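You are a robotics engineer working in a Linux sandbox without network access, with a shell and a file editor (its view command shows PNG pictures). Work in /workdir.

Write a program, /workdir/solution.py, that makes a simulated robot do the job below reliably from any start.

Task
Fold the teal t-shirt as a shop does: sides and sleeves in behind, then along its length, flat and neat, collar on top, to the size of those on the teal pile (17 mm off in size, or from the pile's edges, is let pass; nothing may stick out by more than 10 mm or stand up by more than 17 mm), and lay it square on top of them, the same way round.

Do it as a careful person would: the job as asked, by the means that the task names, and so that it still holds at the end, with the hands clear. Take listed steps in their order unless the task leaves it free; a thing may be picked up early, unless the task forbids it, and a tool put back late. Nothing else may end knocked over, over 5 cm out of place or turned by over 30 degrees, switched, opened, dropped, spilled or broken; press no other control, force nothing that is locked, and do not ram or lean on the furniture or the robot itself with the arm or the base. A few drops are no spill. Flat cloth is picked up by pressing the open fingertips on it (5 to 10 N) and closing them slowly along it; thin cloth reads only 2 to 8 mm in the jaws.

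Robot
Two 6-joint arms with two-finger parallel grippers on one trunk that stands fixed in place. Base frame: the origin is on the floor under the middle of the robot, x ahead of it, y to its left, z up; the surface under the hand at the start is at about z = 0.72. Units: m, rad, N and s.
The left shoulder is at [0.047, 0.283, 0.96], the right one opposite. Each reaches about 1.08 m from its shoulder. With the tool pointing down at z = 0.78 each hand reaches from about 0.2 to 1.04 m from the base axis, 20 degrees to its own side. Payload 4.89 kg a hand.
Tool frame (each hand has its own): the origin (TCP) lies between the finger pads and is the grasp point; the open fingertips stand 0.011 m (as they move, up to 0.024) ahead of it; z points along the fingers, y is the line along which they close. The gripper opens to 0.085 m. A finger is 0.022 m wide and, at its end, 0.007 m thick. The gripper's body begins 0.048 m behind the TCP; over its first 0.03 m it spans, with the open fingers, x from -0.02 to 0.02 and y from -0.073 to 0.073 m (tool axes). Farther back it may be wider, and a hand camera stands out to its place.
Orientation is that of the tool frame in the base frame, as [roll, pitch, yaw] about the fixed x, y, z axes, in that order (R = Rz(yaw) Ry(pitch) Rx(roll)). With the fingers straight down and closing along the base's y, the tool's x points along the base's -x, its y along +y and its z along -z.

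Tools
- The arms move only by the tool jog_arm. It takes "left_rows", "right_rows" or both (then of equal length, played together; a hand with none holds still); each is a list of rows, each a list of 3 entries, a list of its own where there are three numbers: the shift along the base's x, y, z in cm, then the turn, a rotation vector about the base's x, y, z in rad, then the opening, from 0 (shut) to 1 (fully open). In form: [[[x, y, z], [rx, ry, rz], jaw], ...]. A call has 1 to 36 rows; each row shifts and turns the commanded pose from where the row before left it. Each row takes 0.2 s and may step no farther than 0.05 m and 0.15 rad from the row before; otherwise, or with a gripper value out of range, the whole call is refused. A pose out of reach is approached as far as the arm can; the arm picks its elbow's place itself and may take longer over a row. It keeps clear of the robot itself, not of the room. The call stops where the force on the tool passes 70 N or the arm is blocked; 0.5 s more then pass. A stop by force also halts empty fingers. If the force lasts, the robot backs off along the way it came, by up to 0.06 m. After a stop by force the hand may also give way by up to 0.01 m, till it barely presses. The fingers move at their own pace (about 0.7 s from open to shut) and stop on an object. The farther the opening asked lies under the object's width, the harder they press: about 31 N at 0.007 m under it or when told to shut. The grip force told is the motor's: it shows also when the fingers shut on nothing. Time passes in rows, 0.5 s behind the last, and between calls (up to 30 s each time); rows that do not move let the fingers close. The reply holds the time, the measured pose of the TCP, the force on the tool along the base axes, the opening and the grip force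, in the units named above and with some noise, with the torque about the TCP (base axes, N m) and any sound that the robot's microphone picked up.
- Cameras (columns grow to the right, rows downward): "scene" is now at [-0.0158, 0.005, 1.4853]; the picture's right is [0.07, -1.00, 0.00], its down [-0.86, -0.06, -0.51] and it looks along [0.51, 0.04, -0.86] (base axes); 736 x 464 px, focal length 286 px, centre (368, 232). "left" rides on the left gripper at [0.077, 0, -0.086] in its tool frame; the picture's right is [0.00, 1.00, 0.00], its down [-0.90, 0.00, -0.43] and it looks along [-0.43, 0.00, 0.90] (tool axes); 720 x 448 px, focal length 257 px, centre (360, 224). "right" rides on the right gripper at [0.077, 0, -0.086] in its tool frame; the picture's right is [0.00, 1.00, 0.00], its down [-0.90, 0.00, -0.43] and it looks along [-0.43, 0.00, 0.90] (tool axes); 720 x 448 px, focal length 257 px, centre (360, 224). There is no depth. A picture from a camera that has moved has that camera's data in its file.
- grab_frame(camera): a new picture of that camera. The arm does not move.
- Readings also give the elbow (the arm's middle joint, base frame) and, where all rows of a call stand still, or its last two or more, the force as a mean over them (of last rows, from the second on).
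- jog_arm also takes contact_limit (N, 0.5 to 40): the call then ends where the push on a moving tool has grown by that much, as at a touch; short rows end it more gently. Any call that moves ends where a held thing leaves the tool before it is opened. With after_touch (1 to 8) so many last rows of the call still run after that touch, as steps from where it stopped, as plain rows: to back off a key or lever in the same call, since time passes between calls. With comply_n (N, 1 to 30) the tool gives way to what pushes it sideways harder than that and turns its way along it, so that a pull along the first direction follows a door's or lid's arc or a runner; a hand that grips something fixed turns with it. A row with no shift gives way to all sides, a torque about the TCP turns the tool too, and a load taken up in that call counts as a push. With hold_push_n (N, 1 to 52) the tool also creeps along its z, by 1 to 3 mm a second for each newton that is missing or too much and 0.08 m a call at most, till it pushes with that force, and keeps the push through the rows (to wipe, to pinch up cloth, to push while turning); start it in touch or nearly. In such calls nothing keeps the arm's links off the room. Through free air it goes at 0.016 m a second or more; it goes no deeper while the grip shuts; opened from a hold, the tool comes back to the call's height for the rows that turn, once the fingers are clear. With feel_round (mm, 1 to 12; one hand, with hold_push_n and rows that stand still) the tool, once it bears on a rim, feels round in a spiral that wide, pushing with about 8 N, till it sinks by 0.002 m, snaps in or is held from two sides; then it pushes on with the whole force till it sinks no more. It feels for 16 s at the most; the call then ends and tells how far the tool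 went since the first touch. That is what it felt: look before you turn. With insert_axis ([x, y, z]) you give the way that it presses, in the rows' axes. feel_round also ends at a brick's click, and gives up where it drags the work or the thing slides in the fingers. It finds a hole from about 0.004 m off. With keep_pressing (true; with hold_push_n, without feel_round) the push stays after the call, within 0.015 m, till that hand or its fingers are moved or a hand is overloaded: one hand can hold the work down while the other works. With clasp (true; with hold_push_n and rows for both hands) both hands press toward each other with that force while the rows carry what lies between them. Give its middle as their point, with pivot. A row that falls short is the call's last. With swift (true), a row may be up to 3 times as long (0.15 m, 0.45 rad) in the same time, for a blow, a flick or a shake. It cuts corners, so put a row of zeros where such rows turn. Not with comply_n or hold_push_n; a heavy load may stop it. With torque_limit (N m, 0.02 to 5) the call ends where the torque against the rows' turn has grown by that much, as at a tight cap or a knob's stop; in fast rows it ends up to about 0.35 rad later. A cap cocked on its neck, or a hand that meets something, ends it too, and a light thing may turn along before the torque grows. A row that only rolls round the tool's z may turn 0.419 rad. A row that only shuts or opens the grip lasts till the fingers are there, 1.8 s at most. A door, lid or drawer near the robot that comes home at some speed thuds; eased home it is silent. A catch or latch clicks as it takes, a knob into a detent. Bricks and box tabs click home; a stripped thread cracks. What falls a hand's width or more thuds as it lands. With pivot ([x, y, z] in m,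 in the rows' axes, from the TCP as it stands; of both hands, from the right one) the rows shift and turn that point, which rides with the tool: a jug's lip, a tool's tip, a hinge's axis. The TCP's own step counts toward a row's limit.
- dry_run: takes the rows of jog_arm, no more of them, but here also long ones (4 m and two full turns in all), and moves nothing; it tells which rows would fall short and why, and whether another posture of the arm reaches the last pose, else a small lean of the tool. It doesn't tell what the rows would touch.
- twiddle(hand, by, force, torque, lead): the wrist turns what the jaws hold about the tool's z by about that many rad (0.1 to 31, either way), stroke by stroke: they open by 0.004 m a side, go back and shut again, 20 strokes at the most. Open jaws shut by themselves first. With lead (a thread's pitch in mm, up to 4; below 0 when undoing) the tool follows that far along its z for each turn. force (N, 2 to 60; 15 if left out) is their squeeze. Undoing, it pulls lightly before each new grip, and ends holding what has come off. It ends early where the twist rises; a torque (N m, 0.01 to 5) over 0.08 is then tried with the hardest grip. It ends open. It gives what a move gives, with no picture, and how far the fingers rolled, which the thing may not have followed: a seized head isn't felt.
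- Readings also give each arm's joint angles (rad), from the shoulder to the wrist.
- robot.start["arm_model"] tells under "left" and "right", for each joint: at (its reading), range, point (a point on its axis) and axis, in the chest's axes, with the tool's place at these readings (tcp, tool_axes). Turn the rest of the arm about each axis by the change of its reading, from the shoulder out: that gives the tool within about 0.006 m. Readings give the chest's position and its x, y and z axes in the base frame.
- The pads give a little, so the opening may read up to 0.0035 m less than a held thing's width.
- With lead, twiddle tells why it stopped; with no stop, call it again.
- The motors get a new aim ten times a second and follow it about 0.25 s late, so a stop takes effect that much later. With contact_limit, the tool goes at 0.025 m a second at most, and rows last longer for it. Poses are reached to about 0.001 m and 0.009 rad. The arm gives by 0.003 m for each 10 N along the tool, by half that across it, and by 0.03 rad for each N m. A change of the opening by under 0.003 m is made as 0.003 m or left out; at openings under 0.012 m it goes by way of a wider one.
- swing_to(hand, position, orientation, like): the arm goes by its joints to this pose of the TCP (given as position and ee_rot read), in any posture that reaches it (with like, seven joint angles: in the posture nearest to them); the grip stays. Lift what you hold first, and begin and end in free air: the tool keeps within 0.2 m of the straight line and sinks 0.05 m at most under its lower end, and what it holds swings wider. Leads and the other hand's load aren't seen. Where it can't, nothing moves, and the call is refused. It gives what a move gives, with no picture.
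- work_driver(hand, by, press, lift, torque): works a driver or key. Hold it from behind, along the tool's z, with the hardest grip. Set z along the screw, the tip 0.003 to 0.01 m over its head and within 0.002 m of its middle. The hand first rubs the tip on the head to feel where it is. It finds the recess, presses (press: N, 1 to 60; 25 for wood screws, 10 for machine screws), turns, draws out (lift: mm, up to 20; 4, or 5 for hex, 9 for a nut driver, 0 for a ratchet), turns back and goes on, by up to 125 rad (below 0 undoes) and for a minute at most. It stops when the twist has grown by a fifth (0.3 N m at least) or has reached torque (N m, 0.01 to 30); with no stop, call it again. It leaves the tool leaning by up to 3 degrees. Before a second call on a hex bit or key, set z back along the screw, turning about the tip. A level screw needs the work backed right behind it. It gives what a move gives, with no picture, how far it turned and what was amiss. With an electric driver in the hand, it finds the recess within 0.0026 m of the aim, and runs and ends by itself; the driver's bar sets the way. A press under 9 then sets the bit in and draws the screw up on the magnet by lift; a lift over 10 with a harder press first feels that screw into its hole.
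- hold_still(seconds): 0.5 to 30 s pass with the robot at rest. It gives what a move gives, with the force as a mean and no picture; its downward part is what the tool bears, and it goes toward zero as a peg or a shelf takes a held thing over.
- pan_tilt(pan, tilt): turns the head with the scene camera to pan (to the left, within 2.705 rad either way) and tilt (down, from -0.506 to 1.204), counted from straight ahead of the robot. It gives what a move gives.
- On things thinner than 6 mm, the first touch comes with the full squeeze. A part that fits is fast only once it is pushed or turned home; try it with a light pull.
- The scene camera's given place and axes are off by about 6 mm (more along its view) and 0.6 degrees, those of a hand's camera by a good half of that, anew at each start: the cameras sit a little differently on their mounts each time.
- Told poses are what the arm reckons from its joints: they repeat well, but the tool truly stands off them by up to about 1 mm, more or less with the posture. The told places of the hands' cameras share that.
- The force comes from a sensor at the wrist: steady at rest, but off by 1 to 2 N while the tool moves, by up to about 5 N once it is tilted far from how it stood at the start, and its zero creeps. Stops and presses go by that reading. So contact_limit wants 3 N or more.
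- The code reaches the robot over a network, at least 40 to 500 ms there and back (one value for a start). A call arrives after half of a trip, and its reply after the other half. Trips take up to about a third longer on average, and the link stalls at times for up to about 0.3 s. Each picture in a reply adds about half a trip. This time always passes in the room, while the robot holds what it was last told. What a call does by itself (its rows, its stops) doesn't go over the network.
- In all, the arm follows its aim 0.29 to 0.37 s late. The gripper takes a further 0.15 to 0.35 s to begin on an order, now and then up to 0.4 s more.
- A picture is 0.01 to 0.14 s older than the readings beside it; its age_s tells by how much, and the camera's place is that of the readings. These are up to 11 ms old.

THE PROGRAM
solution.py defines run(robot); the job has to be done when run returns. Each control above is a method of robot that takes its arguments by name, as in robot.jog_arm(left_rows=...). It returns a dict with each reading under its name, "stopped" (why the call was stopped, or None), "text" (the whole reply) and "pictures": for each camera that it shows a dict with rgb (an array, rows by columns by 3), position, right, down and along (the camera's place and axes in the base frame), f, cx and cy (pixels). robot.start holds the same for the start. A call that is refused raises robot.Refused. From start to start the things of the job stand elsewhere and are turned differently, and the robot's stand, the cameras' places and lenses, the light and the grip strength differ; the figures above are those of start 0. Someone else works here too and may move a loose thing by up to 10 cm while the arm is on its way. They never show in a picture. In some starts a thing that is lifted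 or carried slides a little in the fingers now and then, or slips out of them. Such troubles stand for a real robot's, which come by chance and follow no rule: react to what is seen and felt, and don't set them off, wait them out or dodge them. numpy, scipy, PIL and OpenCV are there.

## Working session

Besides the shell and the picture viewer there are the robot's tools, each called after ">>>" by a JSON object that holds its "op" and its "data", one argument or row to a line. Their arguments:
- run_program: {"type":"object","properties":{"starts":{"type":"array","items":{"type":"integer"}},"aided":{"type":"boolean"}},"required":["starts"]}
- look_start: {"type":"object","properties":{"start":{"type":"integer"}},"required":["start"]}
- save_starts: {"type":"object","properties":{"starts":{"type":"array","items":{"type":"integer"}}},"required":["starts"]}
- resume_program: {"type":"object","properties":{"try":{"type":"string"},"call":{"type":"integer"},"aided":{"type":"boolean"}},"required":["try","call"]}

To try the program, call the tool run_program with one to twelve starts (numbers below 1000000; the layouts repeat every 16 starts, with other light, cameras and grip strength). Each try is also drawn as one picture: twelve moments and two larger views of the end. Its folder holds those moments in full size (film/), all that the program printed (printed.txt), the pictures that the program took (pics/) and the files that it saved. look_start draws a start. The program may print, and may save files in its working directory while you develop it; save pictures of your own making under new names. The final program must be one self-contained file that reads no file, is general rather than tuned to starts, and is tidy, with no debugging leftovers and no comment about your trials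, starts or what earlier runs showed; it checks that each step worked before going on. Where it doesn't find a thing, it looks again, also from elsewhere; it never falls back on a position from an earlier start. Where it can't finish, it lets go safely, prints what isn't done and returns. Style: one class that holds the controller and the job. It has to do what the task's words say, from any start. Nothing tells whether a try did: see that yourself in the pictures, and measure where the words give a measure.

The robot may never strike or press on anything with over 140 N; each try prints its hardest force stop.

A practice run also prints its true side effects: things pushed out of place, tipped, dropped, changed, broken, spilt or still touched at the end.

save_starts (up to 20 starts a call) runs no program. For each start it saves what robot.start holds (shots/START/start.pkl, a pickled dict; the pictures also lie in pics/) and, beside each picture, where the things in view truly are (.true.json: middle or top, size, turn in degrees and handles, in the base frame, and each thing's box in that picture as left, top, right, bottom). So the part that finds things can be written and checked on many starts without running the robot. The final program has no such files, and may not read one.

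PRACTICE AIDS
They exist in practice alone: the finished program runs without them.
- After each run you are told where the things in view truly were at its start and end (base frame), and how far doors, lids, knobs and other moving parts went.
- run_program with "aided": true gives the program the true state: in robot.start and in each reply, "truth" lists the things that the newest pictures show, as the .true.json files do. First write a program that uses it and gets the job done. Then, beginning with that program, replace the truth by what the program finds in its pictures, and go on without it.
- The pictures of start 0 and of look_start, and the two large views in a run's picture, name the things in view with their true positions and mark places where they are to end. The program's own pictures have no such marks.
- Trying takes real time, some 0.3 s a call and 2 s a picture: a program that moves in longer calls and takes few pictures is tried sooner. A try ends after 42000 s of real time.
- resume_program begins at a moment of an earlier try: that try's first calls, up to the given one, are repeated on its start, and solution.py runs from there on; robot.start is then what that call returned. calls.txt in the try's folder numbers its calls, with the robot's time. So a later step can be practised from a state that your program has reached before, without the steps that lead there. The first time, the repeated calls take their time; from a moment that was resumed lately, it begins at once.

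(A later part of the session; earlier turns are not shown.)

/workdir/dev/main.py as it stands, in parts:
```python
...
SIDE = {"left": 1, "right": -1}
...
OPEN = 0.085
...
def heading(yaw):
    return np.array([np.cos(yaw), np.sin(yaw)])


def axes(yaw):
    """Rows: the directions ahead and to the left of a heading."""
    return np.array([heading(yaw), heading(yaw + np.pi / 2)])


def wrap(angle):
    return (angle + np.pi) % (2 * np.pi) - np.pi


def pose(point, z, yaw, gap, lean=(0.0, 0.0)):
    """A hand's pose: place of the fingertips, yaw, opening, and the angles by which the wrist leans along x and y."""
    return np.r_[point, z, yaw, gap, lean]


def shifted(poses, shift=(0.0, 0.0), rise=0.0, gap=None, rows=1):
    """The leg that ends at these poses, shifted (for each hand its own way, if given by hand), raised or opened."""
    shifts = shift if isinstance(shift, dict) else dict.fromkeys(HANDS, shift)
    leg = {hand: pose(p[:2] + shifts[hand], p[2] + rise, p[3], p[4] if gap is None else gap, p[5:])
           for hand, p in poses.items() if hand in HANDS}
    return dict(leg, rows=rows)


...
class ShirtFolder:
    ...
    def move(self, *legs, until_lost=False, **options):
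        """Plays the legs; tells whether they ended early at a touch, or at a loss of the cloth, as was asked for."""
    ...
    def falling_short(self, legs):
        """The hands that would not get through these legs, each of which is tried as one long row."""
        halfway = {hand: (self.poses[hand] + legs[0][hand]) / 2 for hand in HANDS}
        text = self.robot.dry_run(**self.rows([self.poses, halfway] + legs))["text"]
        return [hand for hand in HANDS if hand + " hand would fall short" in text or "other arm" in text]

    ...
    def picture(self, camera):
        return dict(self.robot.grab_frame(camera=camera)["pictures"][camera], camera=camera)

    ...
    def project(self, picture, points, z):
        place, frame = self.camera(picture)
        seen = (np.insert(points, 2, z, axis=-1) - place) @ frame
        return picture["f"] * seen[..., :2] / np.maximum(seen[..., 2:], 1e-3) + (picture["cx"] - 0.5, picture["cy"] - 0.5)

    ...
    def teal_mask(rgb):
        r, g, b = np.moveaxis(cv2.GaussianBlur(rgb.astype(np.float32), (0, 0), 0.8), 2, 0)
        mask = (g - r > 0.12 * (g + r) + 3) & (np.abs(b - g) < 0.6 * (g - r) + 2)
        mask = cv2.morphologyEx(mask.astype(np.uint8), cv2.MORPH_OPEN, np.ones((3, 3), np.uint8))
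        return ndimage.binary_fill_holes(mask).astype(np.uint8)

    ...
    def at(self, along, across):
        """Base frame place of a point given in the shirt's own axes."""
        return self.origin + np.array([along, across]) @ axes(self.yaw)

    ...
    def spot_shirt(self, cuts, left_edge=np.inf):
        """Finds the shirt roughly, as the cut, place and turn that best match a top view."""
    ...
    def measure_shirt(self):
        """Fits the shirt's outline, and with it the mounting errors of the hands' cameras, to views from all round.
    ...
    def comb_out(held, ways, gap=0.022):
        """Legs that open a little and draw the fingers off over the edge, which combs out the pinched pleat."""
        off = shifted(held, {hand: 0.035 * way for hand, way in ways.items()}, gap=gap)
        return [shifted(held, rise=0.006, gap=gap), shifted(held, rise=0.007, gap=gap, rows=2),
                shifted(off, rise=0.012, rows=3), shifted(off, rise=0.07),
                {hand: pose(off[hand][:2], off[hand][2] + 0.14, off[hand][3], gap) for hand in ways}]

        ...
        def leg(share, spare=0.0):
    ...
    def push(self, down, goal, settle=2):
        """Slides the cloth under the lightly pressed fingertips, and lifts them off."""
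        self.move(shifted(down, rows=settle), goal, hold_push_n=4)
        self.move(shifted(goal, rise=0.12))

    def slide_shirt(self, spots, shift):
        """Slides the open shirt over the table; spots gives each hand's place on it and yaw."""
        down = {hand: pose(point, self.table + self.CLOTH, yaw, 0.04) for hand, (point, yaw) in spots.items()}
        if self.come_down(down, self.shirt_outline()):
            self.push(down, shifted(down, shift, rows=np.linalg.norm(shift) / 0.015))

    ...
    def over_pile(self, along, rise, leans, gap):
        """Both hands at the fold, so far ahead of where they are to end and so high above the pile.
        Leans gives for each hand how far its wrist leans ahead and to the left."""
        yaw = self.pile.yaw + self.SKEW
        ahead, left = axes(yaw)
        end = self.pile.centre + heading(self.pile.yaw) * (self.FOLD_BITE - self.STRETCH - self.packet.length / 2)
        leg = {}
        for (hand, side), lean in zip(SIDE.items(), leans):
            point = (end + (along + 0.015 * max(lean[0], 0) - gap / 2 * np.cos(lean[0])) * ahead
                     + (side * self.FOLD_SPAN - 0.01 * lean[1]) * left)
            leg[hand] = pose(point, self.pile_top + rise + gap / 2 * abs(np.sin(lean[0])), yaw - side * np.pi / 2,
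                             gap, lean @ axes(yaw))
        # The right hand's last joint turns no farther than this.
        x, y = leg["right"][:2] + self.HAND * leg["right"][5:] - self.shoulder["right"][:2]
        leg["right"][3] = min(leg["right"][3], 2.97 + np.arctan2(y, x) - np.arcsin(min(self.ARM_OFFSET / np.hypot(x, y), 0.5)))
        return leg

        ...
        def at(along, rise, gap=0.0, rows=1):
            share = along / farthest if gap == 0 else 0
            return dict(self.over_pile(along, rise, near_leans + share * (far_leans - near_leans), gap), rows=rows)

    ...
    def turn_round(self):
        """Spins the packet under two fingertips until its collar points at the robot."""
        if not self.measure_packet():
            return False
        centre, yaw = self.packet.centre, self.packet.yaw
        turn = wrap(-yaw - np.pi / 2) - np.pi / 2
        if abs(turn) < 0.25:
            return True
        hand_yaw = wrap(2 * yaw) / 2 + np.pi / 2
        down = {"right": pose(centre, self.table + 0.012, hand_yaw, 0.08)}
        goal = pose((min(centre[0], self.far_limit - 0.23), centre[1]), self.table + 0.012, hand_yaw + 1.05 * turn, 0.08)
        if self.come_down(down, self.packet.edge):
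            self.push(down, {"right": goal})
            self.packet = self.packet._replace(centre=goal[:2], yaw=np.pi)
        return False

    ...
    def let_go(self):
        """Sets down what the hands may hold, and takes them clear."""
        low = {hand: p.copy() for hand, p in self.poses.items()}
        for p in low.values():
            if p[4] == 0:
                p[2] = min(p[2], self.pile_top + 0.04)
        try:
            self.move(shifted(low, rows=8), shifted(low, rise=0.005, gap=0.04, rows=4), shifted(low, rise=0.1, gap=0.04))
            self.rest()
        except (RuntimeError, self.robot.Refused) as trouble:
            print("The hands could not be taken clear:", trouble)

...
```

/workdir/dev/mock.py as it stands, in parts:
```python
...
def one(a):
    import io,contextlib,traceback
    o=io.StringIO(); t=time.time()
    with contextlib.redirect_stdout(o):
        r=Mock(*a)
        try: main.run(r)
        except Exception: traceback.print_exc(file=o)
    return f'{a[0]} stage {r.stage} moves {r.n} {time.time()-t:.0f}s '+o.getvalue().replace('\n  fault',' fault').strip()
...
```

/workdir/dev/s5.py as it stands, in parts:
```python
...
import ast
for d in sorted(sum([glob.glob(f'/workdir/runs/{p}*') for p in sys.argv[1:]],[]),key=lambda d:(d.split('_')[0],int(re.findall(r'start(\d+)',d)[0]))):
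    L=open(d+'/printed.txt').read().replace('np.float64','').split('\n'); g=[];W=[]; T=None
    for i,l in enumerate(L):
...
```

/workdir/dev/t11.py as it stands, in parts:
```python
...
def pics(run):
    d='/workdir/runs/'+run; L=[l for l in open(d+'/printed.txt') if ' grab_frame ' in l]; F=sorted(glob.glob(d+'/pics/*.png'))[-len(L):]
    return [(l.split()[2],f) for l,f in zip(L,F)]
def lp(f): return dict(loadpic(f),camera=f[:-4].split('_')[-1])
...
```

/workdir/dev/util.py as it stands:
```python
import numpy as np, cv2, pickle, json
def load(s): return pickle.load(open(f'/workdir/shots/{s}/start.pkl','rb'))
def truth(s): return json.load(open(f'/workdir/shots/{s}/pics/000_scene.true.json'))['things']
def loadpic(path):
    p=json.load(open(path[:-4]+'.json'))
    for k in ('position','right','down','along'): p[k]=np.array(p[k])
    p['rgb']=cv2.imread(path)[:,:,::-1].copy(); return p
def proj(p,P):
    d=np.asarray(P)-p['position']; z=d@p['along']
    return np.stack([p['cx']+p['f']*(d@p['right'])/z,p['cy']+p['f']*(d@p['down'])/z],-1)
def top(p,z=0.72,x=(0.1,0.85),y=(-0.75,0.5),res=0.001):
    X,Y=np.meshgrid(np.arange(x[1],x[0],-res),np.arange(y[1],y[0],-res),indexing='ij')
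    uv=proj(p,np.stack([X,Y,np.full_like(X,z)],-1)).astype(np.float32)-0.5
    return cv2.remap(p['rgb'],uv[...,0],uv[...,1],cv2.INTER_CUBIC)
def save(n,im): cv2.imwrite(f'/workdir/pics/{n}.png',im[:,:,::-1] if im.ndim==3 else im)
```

```bash
cd /workdir/dev; python3 s5.py 040; python3 tv2.py 040 4 0.0008; grep -E "^M measure_laid|Reason" ../runs/040*/printed.txt | sed 's/np.float64//; s/array//; s/  */ /g; s/printed.txt:M measure_laid square_up//' | cut -c9-200
```

```text
040 3 7.3/7.3 6.6/6.6 6.3/6.6 6.3/6.6 w [180 186] hem 46,-46 cuffs 51,-51 neck 101,-3 z793 {FOLD_BITE: 0.045}
040 4 7.0/6.3 6.7/5.9 6.7/5.9 6.3/5.9 w [175 182] hem 38,-34 cuffs 61,-53 neck 105,8 z793 {FOLD_BITE: 0.035}
040 5 7.3/7.5 7.3/6.8 6.8/6.8 7.3/6.8 w [174 185] hem 44,-33 cuffs 62,-51 neck 105,13 z793 {FOLD_BITE: 0.04}
040 6 8.0/8.4 7.3/7.7 6.6/7.3 6.6/7.7 w [180 186] hem 70,-22 cuffs 51,-48 neck 113,5 z795 {FOLD_BITE: 0.045}
040 7 7.2/7.2 6.7/6.5 6.5/6.5 6.5/6.5 w [178 190] hem 24,-48 cuffs 46,-51 neck 108,-2 z794 {FOLD_BITE: 0.035}
040 9 8.0/7.5 7.5/7.3 7.5/7.3 7.3/7.3 w [178 186] hem 33,-44 cuffs 51,-49 neck 104,0 z798 {FOLD_BITE: 0.035}
040 10 7.3/7.7 7.3/7.3 6.8/6.8 6.8/6.8 w [175 181] hem 21,-36 cuffs 50,-55 neck 101,9 z791 {FOLD_BITE: 0.045}
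040 12 8.0/8.0 7.6/7.6 7.2/7.2 7.2/6.8 w [178 188] hem 27,-41 cuffs 50,-50 neck 105,9 z793 {FOLD_BITE: 0.04}
040 13 7.5/6.8 7.2/6.8 6.8/6.4 6.8/6.4 w [182 192] hem 42,-38 cuffs 44,-53 neck 100,-4 z792 {FOLD_BITE: 0.035}
040 15 7.3/7.3 6.8/6.8 6.5/6.8 6.5/6.5 w [179 184] hem 31,-35 cuffs 53,-49 neck 102,-5 z792 {FOLD_BITE: 0.04}
040 23 8.1/7.8 7.8/7.0 7.0/7.0 7.0/7.0 w [177 189] hem 49,-45 cuffs 49,-49 neck 98,3 z794 {FOLD_BITE: 0.04}
040 39 8.0/8.4 7.6/8.0 7.6/7.6 7.2/7.6 w [172 173] hem 31,-18 cuffs 56,-68 neck 106,2 z792 {FOLD_BITE: 0.045}
040_start3 far 116 near 115 sides far 94/102 mid 86/97 near 81/90
040_start4 far 118 near 116 sides far 96/98 mid 92/94 near 85/88
040_start5 far 110 near 116 sides far 94/98 mid 92/94 near 85/87
040_start6 far 123 near 117 sides far 100/99 mid 93/97 near 82/93
040_start7 far 122 near 114 sides far 94/99 mid 87/95 near 82/90
040_start9 far 117 near 120 sides far 97/99 mid 90/95 near 81/90
040_start10 far 116 near 116 sides far 101/98 mid 94/94 near 86/87
040_start12 far 119 near 118 sides far 98/99 mid 90/94 near 83/90
040_start13 far 111 near 122 sides far 98/100 mid 96/97 near 84/94
040_start15 far 116 near 117 sides far 90/100 mid 88/95 near 84/90
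040_start23 far 110 near 119 sides far 98/99 mid 95/96 near 85/90
040_start39 far 118 near 115 sides far 94/97 mid 89/94 near 84/88
040_start10/ (([[ 0.0001, 0.0022], [ 0.0007, -0.0074]]), (0.04688173668610318))
040_start12/ (([[ 0.0044, 0.0081], [ 0.0015, -0.0034]]), (0.028136160555526146))
040_start12/ (([[0.0045, 0.003 ], [0.0005, 0.0012]]), (0.025136698697153292))
040_start13/ (([[-0.0021, 0.0031], [ 0.0053, 0.0025]]), (0.014795907496509386))
040_start15/ (([[ 0.0031, -0.0041], [-0.0009, 0.0015]]), (-0.005468198228347987))
040_start23/ (([[-0.0018, 0.006 ], [ 0.0027, 0.0014]]), (0.007592412125585923))
040_start3/ (([[-0.0008, -0.0004], [-0.0026, 0.0023]]), (-0.01672342837530394))
040_start39/ (([[ 0.0004, -0.0066], [-0.0025, -0.0051]]), (0.000809357945362521))
040_start4/ (([[ 0.0004, 0.0028], [ 0.0004, -0.0048]]), (0.048531930172926785))
040_start5/ (([[ 0.0083, 0.0087], [-0.0061, -0.0082]]), (0.02985203381319046))
040_start5/ (([[-0.0034, 0.0018], [-0.002 , -0.0016]]), (0.0016581735305600809))
040_start6/ (([[ 0.0068, 0.0071], [-0.0056, -0.0032]]), (0.0496455718572375))
040_start6/ (([[ 0.0057, 0.0054], [-0.0058, 0.0033]]), (0.02975046181783858))
040_start7/ (([[ 0.0051, 0.0012], [-0.003 , 0.0062]]), (0.002514054625970985))
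040_start9/ (([[0.001 , 0.0004], [0.006 , 0.0025]]), (0.013923616881510448))
```

View /workdir/pics/t.png

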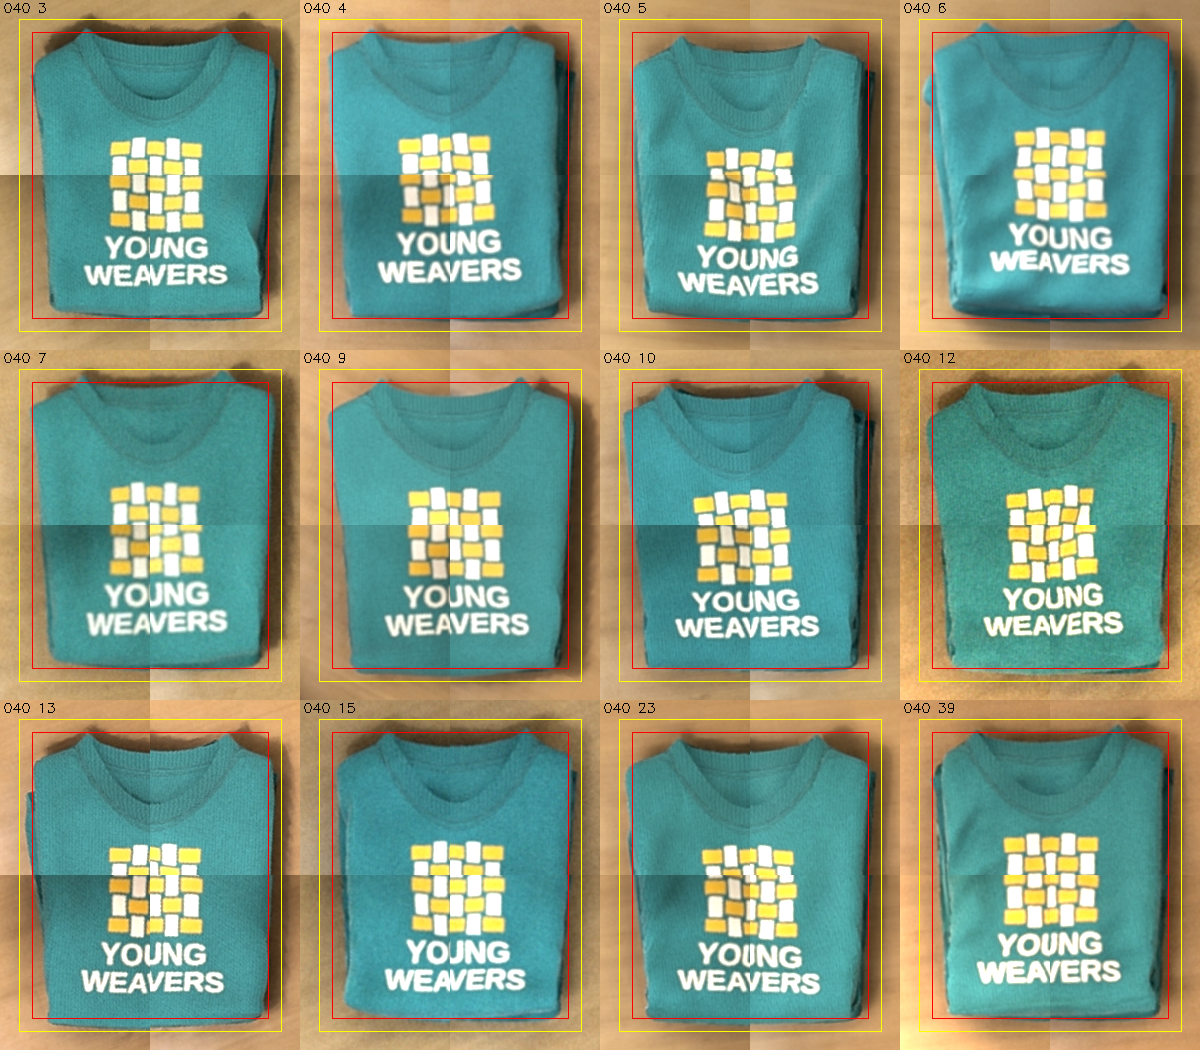

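```bash
cd /workdir/dev; awk 'length>120{print FNR": "length": "$0}' main.py; sed -n 55,90p main.py
```

```text
186: 123:         return {hand: pose((0.48, 0.36 * side), self.table + 0.28, -side * np.pi / 4, OPEN) for hand, side in SIDE.items()}
225: 121:         """Spheres (middles, radii) round an arm's shoulder, wrist and hand, and how far the pose is inside its reach."""
271: 127:         """Pictures of the table, taken as they are asked for: from the head, turned this way and that, then from the hands."""
294: 122:         return picture["f"] * seen[..., :2] / np.maximum(seen[..., 2:], 1e-3) + (picture["cx"] - 0.5, picture["cy"] - 0.5)
411: 122:             points = np.vstack([self.on_plane(view, edge, z, errors[view["camera"]]) for view, edge in zip(views, edges)])
425: 121:         """Finds the shirt again by its open side; gives how far the folded edge is off, at the hem and at the sleeve."""
448: 122:         """The rectangle round an edge. Its collar is the end that points towards a yaw, or else the one with a hollow."""
476: 122:                 picture["rgb"] = cv2.polylines(cv2.fillPoly(picture["rgb"].copy(), corners, wood), corners, True, wood, 3)
530: 121:         return np.array([top.max(0) - pile.max(0), pile.min(0) - top.min(0)]) - self.BRIM, wrap(laid.yaw - self.pile.yaw)
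591: 121:             cramped = self.falling_short([leg(share, 0.06) for share in shares] + self.comb_out(leg(1, 0.06), ways, gap))
620: 122:             self.slide_shirt({hand: (self.at(chest, 0.11 * side), self.yaw) for hand, side in SIDE.items()}, lack * ahead)
625: 123:         lack = max(0.055 - cdist(gripped, self.pile.edge).min(), np.sqrt(max((self.NEAREST + 0.045) ** 2 - x ** 2, 0)) - y)
627: 121:             spots = {"left": (self.at(chest - 0.035, 0.19), self.yaw), "right": (self.at(0.06, 0.125), self.yaw + np.pi)}
674: 127:         leg["right"][3] = min(leg["right"][3], 2.97 + np.arctan2(y, x) - np.arcsin(min(self.ARM_OFFSET / np.hypot(x, y), 0.5)))
698: 121:         """The laying legs with the mildest leans at which both arms reach over the pile and keep clear of each other."""
711: 122:                    in product(0.01 * np.arange(5), (-1.15, -0.9, -0.6, -0.3, 0, 0.2), 0.09 * np.arange(5))), key=far_cost)
748: 123:         """Lifts the hem, draws the strip nearer so that the hands will have room at the collar, and lays the hem there."""
760: 127:             return {hand: Grip(self.at(hem + self.BITE, side * self.HEM_SPAN), -heading(self.yaw), self.yaw - side * np.pi / 2)
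791: 121:         goal = pose((min(centre[0], self.far_limit - 0.23), centre[1]), self.table + 0.012, hand_yaw + 1.05 * turn, 0.08)
807: 125:         grips = {hand: Grip(fold + side * self.FOLD_SPAN * left, out, yaw - side * np.pi / 2) for hand, side in SIDE.items()}
825: 134:         way_back = [over_table(1, clear, 14), over_table(1, hang - 0.01, 3), over_table(0.6, 0.62 * hang, 5), over_table(0, 0.016, 8)]
862: 121:             self.move(shifted(low, rows=8), shifted(low, rise=0.005, gap=0.04, rows=4), shifted(low, rise=0.1, gap=0.04))

def outline_distance(points, corners):
    """Distance of each point from a clockwise polygon, negative inside it."""
    sides = np.roll(corners, -1, 0) - corners
    offset = points[:, None] - corners
    along = np.clip((offset * sides).sum(2) / (sides * sides).sum(1), 0, 1)
    distance = np.linalg.norm(offset - along[..., None] * sides, axis=2)
    i, k = np.arange(len(points)), distance.argmin(1)
    return distance[i, k] * np.sign(offset[i, k, 1] * sides[k, 0] - offset[i, k, 0] * sides[k, 1])


class ShirtFolder:
    # Rough cut of half a t-shirt (along it from the hem, across from its middle); it is fitted to the pictures.
    CUT = np.array([[0.0, 0.165], [0.265, 0.165], [0.25, 0.205], [0.34, 0.26],
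                    [0.40, 0.16], [0.438, 0.067], [0.45, 0.054], [0.435, 0.023]])
    HEM, ARMPIT, CUFF_LOW, CUFF_HIGH, SHOULDER, NECK_SIDE, NECK_POINT, NAPE = range(8)

    # The robot
    MOUNT_EDGE = 0.17                  # its mounting plate reaches this far ahead
    UPPER_ARM, FOREARM = 0.425, 0.392
    ARM_OFFSET = 0.134                 # of the wrist, sideways from the shoulder's upright axis
    HAND = 0.266                       # from the wrist to the fingertips
    NEAREST, FARTHEST = 0.28, 0.808    # of the wrist from the shoulder
    APART = 0.02                       # room kept between the arms

    # The cloth
    CLOTH = 0.003                      # thickness of the open shirt
    BITE = 0.032                       # how far inside an edge the inner finger stands
    DRAWN = 0.005                      # how far a pinch draws the open shirt toward the hands
    TUCK = np.array([0.009, 0.0035])   # side folds lie this far inside the pile's width, at the hem and at the sleeve
    BULGE = np.array([0.001, -0.004])  # and this far outside the line over which the hands carry them
    HEM_SPAN, FOLD_SPAN = 0.065, 0.06  # of each hand from the shirt's middle line, on the hem and on the fold
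    FOLD_BITE = 0.035                  # how far inside the fold the inner finger stands
    SKEW, STRETCH = 0.02, 0.003        # the hands end this much turned and nearer, as the laid shirt lags behind them
    SLACK = 0.004                      # how far its top layer follows a nudge before the others do
    BRIM = 0.003                       # the pile's rounded edges reach this far beyond what is seen from above
```

```bash
cd /workdir/dev; python3 - <<'E'
s=open('main.py').read()
def rep(a,b,n=1):
    global s
    assert s.count(a)==n,(a,s.count(a))
    s=s.replace(a,b)
rep("FOLD_BITE = 0.035 ","FOLD_BITE = 0.04  ")
rep("""-side * np.pi / 4, OPEN) for hand, side in SIDE.items()}""","""-side * np.pi / 4, OPEN)
                for hand, side in SIDE.items()}""")
rep("round an arm's shoulder, wrist and hand, and how far the pose is inside its reach.","round an arm's shoulder, wrist and hand, and how far inside its reach it is.")
rep("Pictures of the table, taken as they are asked for: from the head, turned this way and that, then from the hands.","Pictures of the table, taken as they are asked for: from the turning head, then from the hands.")
rep("""        return picture["f"] * seen[..., :2] / np.maximum(seen[..., 2:], 1e-3) + (picture["cx"] - 0.5, picture["cy"] - 0.5)""",
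"""        return picture["f"] * seen[..., :2] / np.maximum(seen[..., 2:], 1e-3) + (picture["cx"], picture["cy"]) - 0.5""")
rep("""errors[view["camera"]]) for view, edge in zip(views, edges)])""","""errors[view["camera"]])
                                for view, edge in zip(views, edges)])""")
rep("gives how far the folded edge is off, at the hem and at the sleeve.","gives how far the folded edge is off, at hem and sleeve.")
rep("Its collar is the end that points towards a yaw, or else the one with a hollow.","Its collar is the end that points towards a yaw, or else the hollow one.")
rep("""                picture["rgb"] = cv2.polylines(cv2.fillPoly(picture["rgb"].copy(), corners, wood), corners, True, wood, 3)""",
"""                painted = cv2.fillPoly(picture["rgb"].copy(), corners, wood)
                picture["rgb"] = cv2.polylines(painted, corners, True, wood, 3)""")
rep("""        return np.array([top.max(0) - pile.max(0), pile.min(0) - top.min(0)]) - self.BRIM, wrap(laid.yaw - self.pile.yaw)""",
"""        beyond = np.array([top.max(0) - pile.max(0), pile.min(0) - top.min(0)]) - self.BRIM
        return beyond, wrap(laid.yaw - self.pile.yaw)""")
rep("""            cramped = self.falling_short([leg(share, 0.06) for share in shares] + self.comb_out(leg(1, 0.06), ways, gap))""",
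"""            legs = [leg(share, spare=0.06) for share in shares]
            cramped = self.falling_short(legs + self.comb_out(legs[-1], ways, gap))""")
rep("""            self.slide_shirt({hand: (self.at(chest, 0.11 * side), self.yaw) for hand, side in SIDE.items()}, lack * ahead)""",
"""            spots = {hand: (self.at(chest, 0.11 * side), self.yaw) for hand, side in SIDE.items()}
            self.slide_shirt(spots, lack * ahead)""")
rep("""        lack = max(0.055 - cdist(gripped, self.pile.edge).min(), np.sqrt(max((self.NEAREST + 0.045) ** 2 - x ** 2, 0)) - y)""",
"""        lack = max(0.055 - cdist(gripped, self.pile.edge).min(),
                   np.sqrt(max((self.NEAREST + 0.045) ** 2 - x ** 2, 0)) - y)""")
rep("""self.yaw), "right": (self.at(0.06, 0.125), self.yaw + np.pi)}""","""self.yaw),
                     "right": (self.at(0.06, 0.125), self.yaw + np.pi)}""")
rep("""        leg["right"][3] = min(leg["right"][3], 2.97 + np.arctan2(y, x) - np.arcsin(min(self.ARM_OFFSET / np.hypot(x, y), 0.5)))""",
"""        arm_yaw = np.arctan2(y, x) - np.arcsin(min(self.ARM_OFFSET / np.hypot(x, y), 0.5))
        leg["right"][3] = min(leg["right"][3], arm_yaw + self.WRIST_TURN)""")
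rep("""        # The right hand's last joint turns no farther than this.
""","")
rep("""    APART = 0.02  ""","""    WRIST_TURN = 2.97                  # the last joint turns no farther than this
    APART = 0.02  """)
rep("The laying legs with the mildest leans at which both arms reach over the pile and keep clear of each other.","The laying legs with the mildest leans at which both arms reach over the pile without meeting.")
rep("""                   in product(0.01 * np.arange(5), (-1.15, -0.9, -0.6, -0.3, 0, 0.2), 0.09 * np.arange(5))), key=far_cost)""",
"""                   in product(0.01 * np.arange(5), (-1.15, -0.9, -0.6, -0.3, 0, 0.2), 0.09 * np.arange(5))),
                  key=far_cost)""")
rep("Lifts the hem, draws the strip nearer so that the hands will have room at the collar, and lays the hem there.","Lifts the hem, draws the strip nearer to give the hands room at the collar, and lays the hem there.")
rep("""-heading(self.yaw), self.yaw - side * np.pi / 2)
                    for hand, side in SIDE.items()}""","""-heading(self.yaw),
                               self.yaw - side * np.pi / 2) for hand, side in SIDE.items()}""")
rep("""        goal = pose((min(centre[0], self.far_limit - 0.23), centre[1]), self.table + 0.012, hand_yaw + 1.05 * turn, 0.08)
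""","""        place = np.minimum(centre, (self.far_limit - 0.23, np.inf))
""")
rep("""            self.push(down, {"right": goal})
            self.packet = self.packet._replace(centre=goal[:2], yaw=np.pi)""","""            self.push(down, {"right": pose(place, self.table + 0.012, hand_yaw + 1.05 * turn, 0.08)})
            self.packet = self.packet._replace(centre=place, yaw=np.pi)""")
rep("""out, yaw - side * np.pi / 2) for hand, side in SIDE.items()}

        def over_table""","""out, yaw - side * np.pi / 2)
                 for hand, side in SIDE.items()}

        def over_table""")
rep("""over_table(0.6, 0.62 * hang, 5), over_table(0, 0.016, 8)]
        self.move(*[leg for leg in way_back[:-1] if leg["left"][2] < self.poses["left"][2] + 0.01], way_back[-1])""",
"""over_table(0.6, 0.62 * hang, 5)]
        self.move(*[leg for leg in way_back if leg["left"][2] < self.poses["left"][2] + 0.01], over_table(0, 0.016, 8))""")
rep("""            self.move(shifted(low, rows=8), shifted(low, rise=0.005, gap=0.04, rows=4), shifted(low, rise=0.1, gap=0.04))""",
"""            opened = shifted(low, rise=0.005, gap=0.04, rows=4)
            self.move(shifted(low, rows=8), opened, shifted(opened, rise=0.1))""")
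rep("""            except (RuntimeError, self.robot.Refused) as trouble:
                self.let_go()""","""            except (RuntimeError, ValueError, self.robot.Refused) as trouble:
                self.let_go()""")
open('main.py','w').write(s)
E
awk 'length>120{print FNR": "length": "$0}' main.py; python3 -m pyflakes main.py 2>&1 | head; (OMP_NUM_THREADS=1 timeout 500 python3 mock.py | cut -c1-110); cp main.py ../solution.py
```

```text
python3.13: No module named pyflakes
0 stage 4 moves 55 13s The shirt lies folded on the pile.
1 stage 4 moves 67 19s The shirt lies folded on the pile.
2 stage 4 moves 76 28s The shirt lies folded on the pile.
3 stage 4 moves 56 16s The shirt lies folded on the pile.
4 stage 4 moves 66 18s The shirt lies folded on the pile.
5 stage 4 moves 66 24s The shirt lies folded on the pile.
6 stage 4 moves 67 24s The shirt lies folded on the pile.
7 stage 4 moves 55 13s The shirt lies folded on the pile.
8 stage 4 moves 66 16s The shirt lies folded on the pile.
9 stage 4 moves 81 23s The shirt lies folded on the pile.
10 stage 4 moves 65 20s The shirt lies folded on the pile.
11 stage 4 moves 55 15s The shirt lies folded on the pile.
12 stage 4 moves 55 17s The shirt lies folded on the pile.
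13 stage 4 moves 67 18s The shirt lies folded on the pile.
14 stage 4 moves 56 13s The shirt lies folded on the pile.
15 stage 4 moves 67 19s The shirt lies folded on the pile.
5 stage 4 moves 99 38s fault miss 0 fault miss 1 fault miss 2 fault miss 3
The shirt lies folded on the pile.
5 stage 4 moves 88 30s fault moved 0 fault moved 1 fault moved 2 fault moved 3
The shirt lies folded on the pile.
5 stage 4 moves 100 30s fault slip 0 fault slip 1 fault slip 2 fault slip 3
The shirt lies folded on the pile.
5 stage 4 moves 78 27s fault pile 3
The shirt lies folded on the pile.
5 stage 0 moves 12 4s Not done: folding the left side in, folding the right side in, folding the shirt along i
5 stage 0 moves 5 5s Not done: folding the left side in, folding the right side in, folding the shirt along it
5 stage 3 moves 103 19s fault miss 3 fault miss 3 fault miss 3 fault miss 3 fault miss 3 fault miss 3
Not done: laying it on the pile, setting it square with the pile's edges. Reason: it did not work in 6 tries.
```

```bash
cd /workdir; cmp dev/main.py solution.py && wc -l solution.py
```

```text
898 solution.py
```

>>> {"op": "run_program", "data": {
  "starts": [1000,1001,1002,1003,1004,1005,1006,1007,1008,1009,1010,1011]
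}}

```text
start 1000: the program ran to its end; ended at 226 s after 114 calls; force stops 0; side effects: none; picture: runs/041_start1000/film.png
truly, at the start (base frame, m): teal t-shirt middle [0.483, 0.018, 0.722], its own corners (two of the hem, then the upper outer ends) [[0.225, -0.104, 0.722], [0.286, 0.224, 0.722], [0.642, 0.245, 0.723], [0.55, -0.251, 0.723]], the middle of its top edge [0.682, -0.019, 0.722], 100% lying open; folded teal t-shirt middle [0.419, -0.368, 0.751], turned -95.0 degrees; folded teal t-shirt middle [0.417, -0.381, 0.73], turned -98.0 degrees
truly, at the end (base frame, m): teal t-shirt middle [0.407, -0.365, 0.774], its own corners (two of the hem, then the upper outer ends) [[0.51, -0.327, 0.766], [0.501, -0.417, 0.774], [0.451, -0.326, 0.775], [0.443, -0.422, 0.781]], the middle of its top edge [0.523, -0.379, 0.763], 28% lying open; folded teal t-shirt middle [0.419, -0.368, 0.751], turned -95.0 degrees; folded teal t-shirt middle [0.417, -0.381, 0.73], turned -98.0 degrees
The shirt lies folded on the pile.

start 1001: the program ran to its end; ended at 290 s after 138 calls; force stops 0; side effects: none; picture: runs/041_start1001/film.png
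truly, at the start (base frame, m): teal t-shirt middle [0.434, -0.13, 0.722], its own corners (two of the hem, then the upper outer ends) [[0.24, -0.339, 0.722], [0.174, -0.012, 0.722], [0.497, 0.14, 0.723], [0.596, -0.355, 0.723]], the middle of its top edge [0.633, -0.09, 0.722], 100% lying open; folded teal t-shirt middle [0.36, -0.528, 0.751], turned -62.0 degrees; folded teal t-shirt middle [0.363, -0.539, 0.73], turned -65.0 degrees
truly, at the end (base frame, m): teal t-shirt middle [0.346, -0.532, 0.775], its own corners (two of the hem, then the upper outer ends) [[0.419, -0.455, 0.77], [0.451, -0.525, 0.767], [0.352, -0.467, 0.776], [0.41, -0.565, 0.78]], the middle of its top edge [0.445, -0.476, 0.764], 27% lying open; folded teal t-shirt middle [0.36, -0.528, 0.751], turned -62.0 degrees; folded teal t-shirt middle [0.363, -0.539, 0.73], turned -65.0 degrees
The shirt lies folded on the pile.

start 1002: the program ran to its end; ended at 238 s after 112 calls; force stops 0; side effects: none; picture: runs/041_start1002/film.png
truly, at the start (base frame, m): teal t-shirt middle [0.502, -0.118, 0.722], its own corners (two of the hem, then the upper outer ends) [[0.235, -0.218, 0.722], [0.322, 0.104, 0.722], [0.679, 0.096, 0.723], [0.546, -0.391, 0.723]], the middle of its top edge [0.698, -0.171, 0.722], 100% lying open; folded teal t-shirt middle [0.427, -0.501, 0.751], turned -97.0 degrees; folded teal t-shirt middle [0.424, -0.516, 0.73], turned -100.0 degrees
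truly, at the end (base frame, m): teal t-shirt middle [0.419, -0.502, 0.773], its own corners (two of the hem, then the upper outer ends) [[0.508, -0.483, 0.769], [0.514, -0.547, 0.766], [0.476, -0.457, 0.776], [0.458, -0.562, 0.779]], the middle of its top edge [0.535, -0.522, 0.763], 28% lying open; folded teal t-shirt middle [0.427, -0.501, 0.751], turned -97.0 degrees; folded teal t-shirt middle [0.424, -0.516, 0.73], turned -100.0 degrees
The shirt lies folded on the pile.

start 1003: the program ran to its end; ended at 195 s after 90 calls; force stops 0; side effects: none; picture: runs/041_start1003/film.png
truly, at the start (base frame, m): teal t-shirt middle [0.514, 0.096, 0.722], its own corners (two of the hem, then the upper outer ends) [[0.287, -0.077, 0.722], [0.278, 0.256, 0.722], [0.622, 0.351, 0.723], [0.636, -0.153, 0.723]], the middle of its top edge [0.717, 0.102, 0.722], 100% lying open; folded teal t-shirt middle [0.469, -0.328, 0.751], turned -92.0 degrees; folded teal t-shirt middle [0.467, -0.338, 0.73], turned -94.0 degrees
truly, at the end (base frame, m): teal t-shirt middle [0.454, -0.328, 0.773], its own corners (two of the hem, then the upper outer ends) [[0.551, -0.292, 0.772], [0.557, -0.382, 0.773], [0.499, -0.281, 0.78], [0.492, -0.374, 0.775]], the middle of its top edge [0.567, -0.344, 0.766], 29% lying open; folded teal t-shirt middle [0.469, -0.328, 0.751], turned -92.0 degrees; folded teal t-shirt middle [0.467, -0.338, 0.73], turned -94.0 degrees
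The shirt lies folded on the pile.

start 1004: the program ran to its end; ended at 213 s after 90 calls; force stops 0; side effects: none; picture: runs/041_start1004/film.png
truly, at the start (base frame, m): teal t-shirt middle [0.484, -0.049, 0.722], its own corners (two of the hem, then the upper outer ends) [[0.231, -0.181, 0.722], [0.279, 0.149, 0.722], [0.634, 0.184, 0.723], [0.562, -0.315, 0.723]], the middle of its top edge [0.685, -0.078, 0.722], 100% lying open; folded teal t-shirt middle [0.459, -0.457, 0.751], turned -119.0 degrees; folded teal t-shirt middle [0.452, -0.459, 0.73], turned -122.0 degrees
truly, at the end (base frame, m): teal t-shirt middle [0.452, -0.45, 0.773], its own corners (two of the hem, then the upper outer ends) [[0.557, -0.476, 0.768], [0.521, -0.54, 0.772], [0.513, -0.427, 0.777], [0.461, -0.515, 0.773]], the middle of its top edge [0.552, -0.499, 0.768], 27% lying open; folded teal t-shirt middle [0.459, -0.457, 0.751], turned -119.0 degrees; folded teal t-shirt middle [0.452, -0.459, 0.73], turned -122.0 degrees
The shirt lies folded on the pile.

start 1005: the program ran to its end; ended at 232 s after 110 calls; force stops 0; side effects: none; picture: runs/041_start1005/film.png
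truly, at the start (base frame, m): teal t-shirt middle [0.436, 0.13, 0.722], its own corners (two of the hem, then the upper outer ends) [[0.215, -0.05, 0.722], [0.195, 0.283, 0.722], [0.536, 0.389, 0.723], [0.566, -0.115, 0.723]], the middle of its top edge [0.639, 0.142, 0.722], 100% lying open; folded teal t-shirt middle [0.404, -0.307, 0.751], turned -111.0 degrees; folded teal t-shirt middle [0.399, -0.311, 0.73], turned -114.0 degrees
truly, at the end (base frame, m): teal t-shirt middle [0.393, -0.303, 0.774], its own corners (two of the hem, then the upper outer ends) [[0.496, -0.308, 0.768], [0.475, -0.367, 0.773], [0.448, -0.264, 0.781], [0.405, -0.367, 0.774]], the middle of its top edge [0.5, -0.347, 0.764], 28% lying open; folded teal t-shirt middle [0.404, -0.307, 0.751], turned -111.0 degrees; folded teal t-shirt middle [0.399, -0.311, 0.73], turned -114.0 degrees
The shirt lies folded on the pile.

start 1006: the program ran to its end; ended at 207 s after 95 calls; force stops 0; side effects: none; picture: runs/041_start1006/film.png
truly, at the start (base frame, m): teal t-shirt middle [0.506, 0.048, 0.722], its own corners (two of the hem, then the upper outer ends) [[0.321, -0.169, 0.722], [0.241, 0.155, 0.722], [0.557, 0.321, 0.723], [0.678, -0.169, 0.723]], the middle of its top edge [0.703, 0.097, 0.722], 100% lying open; folded teal t-shirt middle [0.502, -0.411, 0.751], turned -86.0 degrees; folded teal t-shirt middle [0.504, -0.417, 0.73], turned -88.0 degrees
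truly, at the end (base frame, m): teal t-shirt middle [0.494, -0.411, 0.773], its own corners (two of the hem, then the upper outer ends) [[0.594, -0.352, 0.767], [0.601, -0.449, 0.767], [0.535, -0.355, 0.777], [0.539, -0.459, 0.773]], the middle of its top edge [0.606, -0.411, 0.763], 27% lying open; folded teal t-shirt middle [0.502, -0.411, 0.751], turned -86.0 degrees; folded teal t-shirt middle [0.504, -0.417, 0.73], turned -88.0 degrees
The shirt lies folded on the pile.

start 1007: the program ran to its end; ended at 241 s after 118 calls; force stops 0; side effects: none; picture: runs/041_start1007/film.png
truly, at the start (base frame, m): teal t-shirt middle [0.446, -0.1, 0.722], its own corners (two of the hem, then the upper outer ends) [[0.171, -0.177, 0.722], [0.286, 0.136, 0.722], [0.64, 0.097, 0.723], [0.466, -0.376, 0.723]], the middle of its top edge [0.636, -0.17, 0.722], 100% lying open; folded teal t-shirt middle [0.466, -0.547, 0.751], turned -113.0 degrees; folded teal t-shirt middle [0.46, -0.549, 0.73], turned -116.0 degrees
truly, at the end (base frame, m): teal t-shirt middle [0.456, -0.542, 0.773], its own corners (two of the hem, then the upper outer ends) [[0.558, -0.551, 0.771], [0.537, -0.617, 0.771], [0.517, -0.512, 0.782], [0.468, -0.604, 0.773]], the middle of its top edge [0.557, -0.585, 0.763], 27% lying open; folded teal t-shirt middle [0.466, -0.547, 0.751], turned -113.0 degrees; folded teal t-shirt middle [0.46, -0.549, 0.73], turned -116.0 degrees
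The shirt lies folded on the pile.

start 1008: the program ran to its end; ended at 188 s after 88 calls; force stops 0; side effects: none; picture: runs/041_start1008/film.png
truly, at the start (base frame, m): teal t-shirt middle [0.498, -0.064, 0.722], its own corners (two of the hem, then the upper outer ends) [[0.261, -0.223, 0.722], [0.273, 0.11, 0.722], [0.622, 0.184, 0.723], [0.604, -0.32, 0.723]], the middle of its top edge [0.701, -0.071, 0.722], 100% lying open; folded teal t-shirt middle [0.375, -0.444, 0.751], turned -118.0 degrees; folded teal t-shirt middle [0.368, -0.446, 0.73], turned -121.0 degrees
truly, at the end (base frame, m): teal t-shirt middle [0.365, -0.439, 0.773], its own corners (two of the hem, then the upper outer ends) [[0.47, -0.451, 0.766], [0.432, -0.517, 0.773], [0.419, -0.411, 0.785], [0.38, -0.508, 0.778]], the middle of its top edge [0.467, -0.493, 0.763], 28% lying open; folded teal t-shirt middle [0.375, -0.444, 0.751], turned -118.0 degrees; folded teal t-shirt middle [0.368, -0.446, 0.73], turned -121.0 degrees
The shirt lies folded on the pile.

start 1009: the program ran to its end; ended at 243 s after 117 calls; force stops 0; side effects: none; picture: runs/041_start1009/film.png
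truly, at the start (base frame, m): teal t-shirt middle [0.454, 0.044, 0.722], its own corners (two of the hem, then the upper outer ends) [[0.225, -0.126, 0.722], [0.22, 0.206, 0.722], [0.564, 0.298, 0.723], [0.573, -0.206, 0.723]], the middle of its top edge [0.657, 0.048, 0.722], 100% lying open; folded teal t-shirt middle [0.43, -0.378, 0.751], turned -118.0 degrees; folded teal t-shirt middle [0.423, -0.38, 0.73], turned -120.0 degrees
truly, at the end (base frame, m): teal t-shirt middle [0.42, -0.375, 0.773], its own corners (two of the hem, then the upper outer ends) [[0.527, -0.391, 0.772], [0.494, -0.471, 0.768], [0.482, -0.347, 0.778], [0.437, -0.435, 0.772]], the middle of its top edge [0.517, -0.428, 0.764], 28% lying open; folded teal t-shirt middle [0.43, -0.378, 0.751], turned -118.0 degrees; folded teal t-shirt middle [0.423, -0.38, 0.73], turned -120.0 degrees
The shirt lies folded on the pile.

start 1010: the program ran to its end; ended at 292 s after 113 calls; force stops 0; side effects: none; picture: runs/041_start1010/film.png
truly, at the start (base frame, m): teal t-shirt middle [0.482, 0.011, 0.722], its own corners (two of the hem, then the upper outer ends) [[0.275, -0.186, 0.722], [0.23, 0.144, 0.722], [0.562, 0.276, 0.723], [0.63, -0.224, 0.723]], the middle of its top edge [0.683, 0.038, 0.722], 100% lying open; folded teal t-shirt middle [0.337, -0.272, 0.751], turned -88.0 degrees; folded teal t-shirt middle [0.336, -0.28, 0.73], turned -91.0 degrees
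truly, at the end (base frame, m): teal t-shirt middle [0.323, -0.271, 0.774], its own corners (two of the hem, then the upper outer ends) [[0.415, -0.235, 0.771], [0.422, -0.306, 0.77], [0.355, -0.219, 0.778], [0.368, -0.315, 0.773]], the middle of its top edge [0.442, -0.272, 0.763], 28% lying open; folded teal t-shirt middle [0.337, -0.272, 0.751], turned -88.0 degrees; folded teal t-shirt middle [0.336, -0.28, 0.73], turned -91.0 degrees
The shirt lies folded on the pile.

start 1011: the program ran to its end; ended at 201 s after 90 calls; force stops 0; side effects: none; picture: runs/041_start1011/film.png
truly, at the start (base frame, m): teal t-shirt middle [0.504, 0.003, 0.722], its own corners (two of the hem, then the upper outer ends) [[0.255, -0.136, 0.722], [0.293, 0.195, 0.722], [0.647, 0.241, 0.723], [0.589, -0.261, 0.723]], the middle of its top edge [0.706, -0.02, 0.722], 100% lying open; folded teal t-shirt middle [0.527, -0.438, 0.751], turned -114.0 degrees; folded teal t-shirt middle [0.521, -0.44, 0.73], turned -117.0 degrees
truly, at the end (base frame, m): teal t-shirt middle [0.52, -0.435, 0.773], its own corners (two of the hem, then the upper outer ends) [[0.63, -0.435, 0.767], [0.595, -0.522, 0.772], [0.579, -0.412, 0.777], [0.54, -0.496, 0.774]], the middle of its top edge [0.618, -0.489, 0.764], 28% lying open; folded teal t-shirt middle [0.527, -0.438, 0.751], turned -114.0 degrees; folded teal t-shirt middle [0.521, -0.44, 0.73], turned -117.0 degrees
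The shirt lies folded on the pile.
```

```bash
cd /workdir/dev; cat > tv3.py <<'E'
# tv3.py runprefix cols res : last picture of unaided tries, rectified, with the true pile (red) and 10 mm round it (yellow)
from t11 import *
pre,cols,res=sys.argv[1],int(sys.argv[2]),float(sys.argv[3]); hx,hy=0.14,0.12; ims=[]
for d in sorted(sum([glob.glob(f'/workdir/runs/{p}'+('' if 'start' in p else '*')) for p in pre.split(',')],[])):
    run=d.split('/')[-1]; F=sorted(glob.glob(d+'/pics/*.png'))[3:]
    class R: start=load(0)
    s=main.ShirtFolder(R); it=iter(F); s.move=lambda *a,**k:None; s.picture=lambda c:lp(next(it))
    s.spot_shirt([s.CUT]); assert s.measure_shirt()
    p=lp(F[-1]); shape=(int(round(2*hx/res)),int(round(2*hy/res)))
    t=truth(int(re.findall(r'start(\d+)',d)[0])%16)[1]; yaw=np.radians(t['yaw']+90)
    U,V=np.meshgrid(hx-res*np.arange(shape[0]),hy-res*np.arange(shape[1]),indexing='ij'); P=np.stack([U,V],-1)@main.axes(yaw)+t['centre'][:2]
    uv=s.project(p,P,0.774).astype(np.float32); im=cv2.remap(p['rgb'],uv[...,0],uv[...,1],cv2.INTER_CUBIC)
    k=main.ShirtFolder.teal_mask(im)>0; e=np.array([U[k].max()-0.1145,V[k].max()-0.0945,-U[k].min()-0.1145,-V[k].min()-0.0945])*1e3
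    print(run,'beyond the pile: far %+.0f left %+.0f near %+.0f right %+.0f'%tuple(e),' size off %+.0f x %+.0f'%(e[0]+e[2],e[1]+e[3]))
    g=np.median(im[k][:,1]); im=np.clip(im*(150/max(g,60)),0,255).astype(np.uint8)
    for e,c in ((0,(255,0,0)),(0.01,(255,255,0))): cv2.rectangle(im,(round((hy-0.0945-e)/res),round((hx-0.1145-e)/res)),(round((hy+0.0945+e)/res),round((hx+0.1145+e)/res)),c,1)
    cv2.putText(im,run.replace('_start',' '),(3,12),0,0.45,(0,0,0),1); ims.append(im)
while len(ims)%cols: ims.append(ims[0]*0)
save('t',np.vstack([np.hstack(ims[i:i+cols]) for i in range(0,len(ims),cols)]))
E
python3 tv3.py 041 4 0.0008
```

```text
041_start1000 beyond the pile: far -4 left +2 near +4 right +2  size off -0 x +3
041_start1001 beyond the pile: far -6 left +2 near +2 right -4  size off -4 x -2
041_start1002 beyond the pile: far +3 left -5 near -0 right +8  size off +3 x +3
041_start1003 beyond the pile: far -6 left -0 near +9 right +8  size off +2 x +8
041_start1004 beyond the pile: far -1 left +4 near -1 right -2  size off -2 x +2
041_start1005 beyond the pile: far -2 left -3 near +1 right -2  size off -1 x -5
041_start1006 beyond the pile: far +3 left +2 near -1 right +8  size off +2 x +9
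041_start1007 beyond the pile: far -3 left -0 near -0 right +5  size off -3 x +5
041_start1008 beyond the pile: far -2 left +2 near +1 right +1  size off -2 x +3
041_start1009 beyond the pile: far +1 left +5 near +1 right +4  size off +1 x +9
041_start1010 beyond the pile: far -3 left +3 near +6 right +1  size off +3 x +4
041_start1011 beyond the pile: far +1 left -1 near -2 right +11  size off -1 x +10
```

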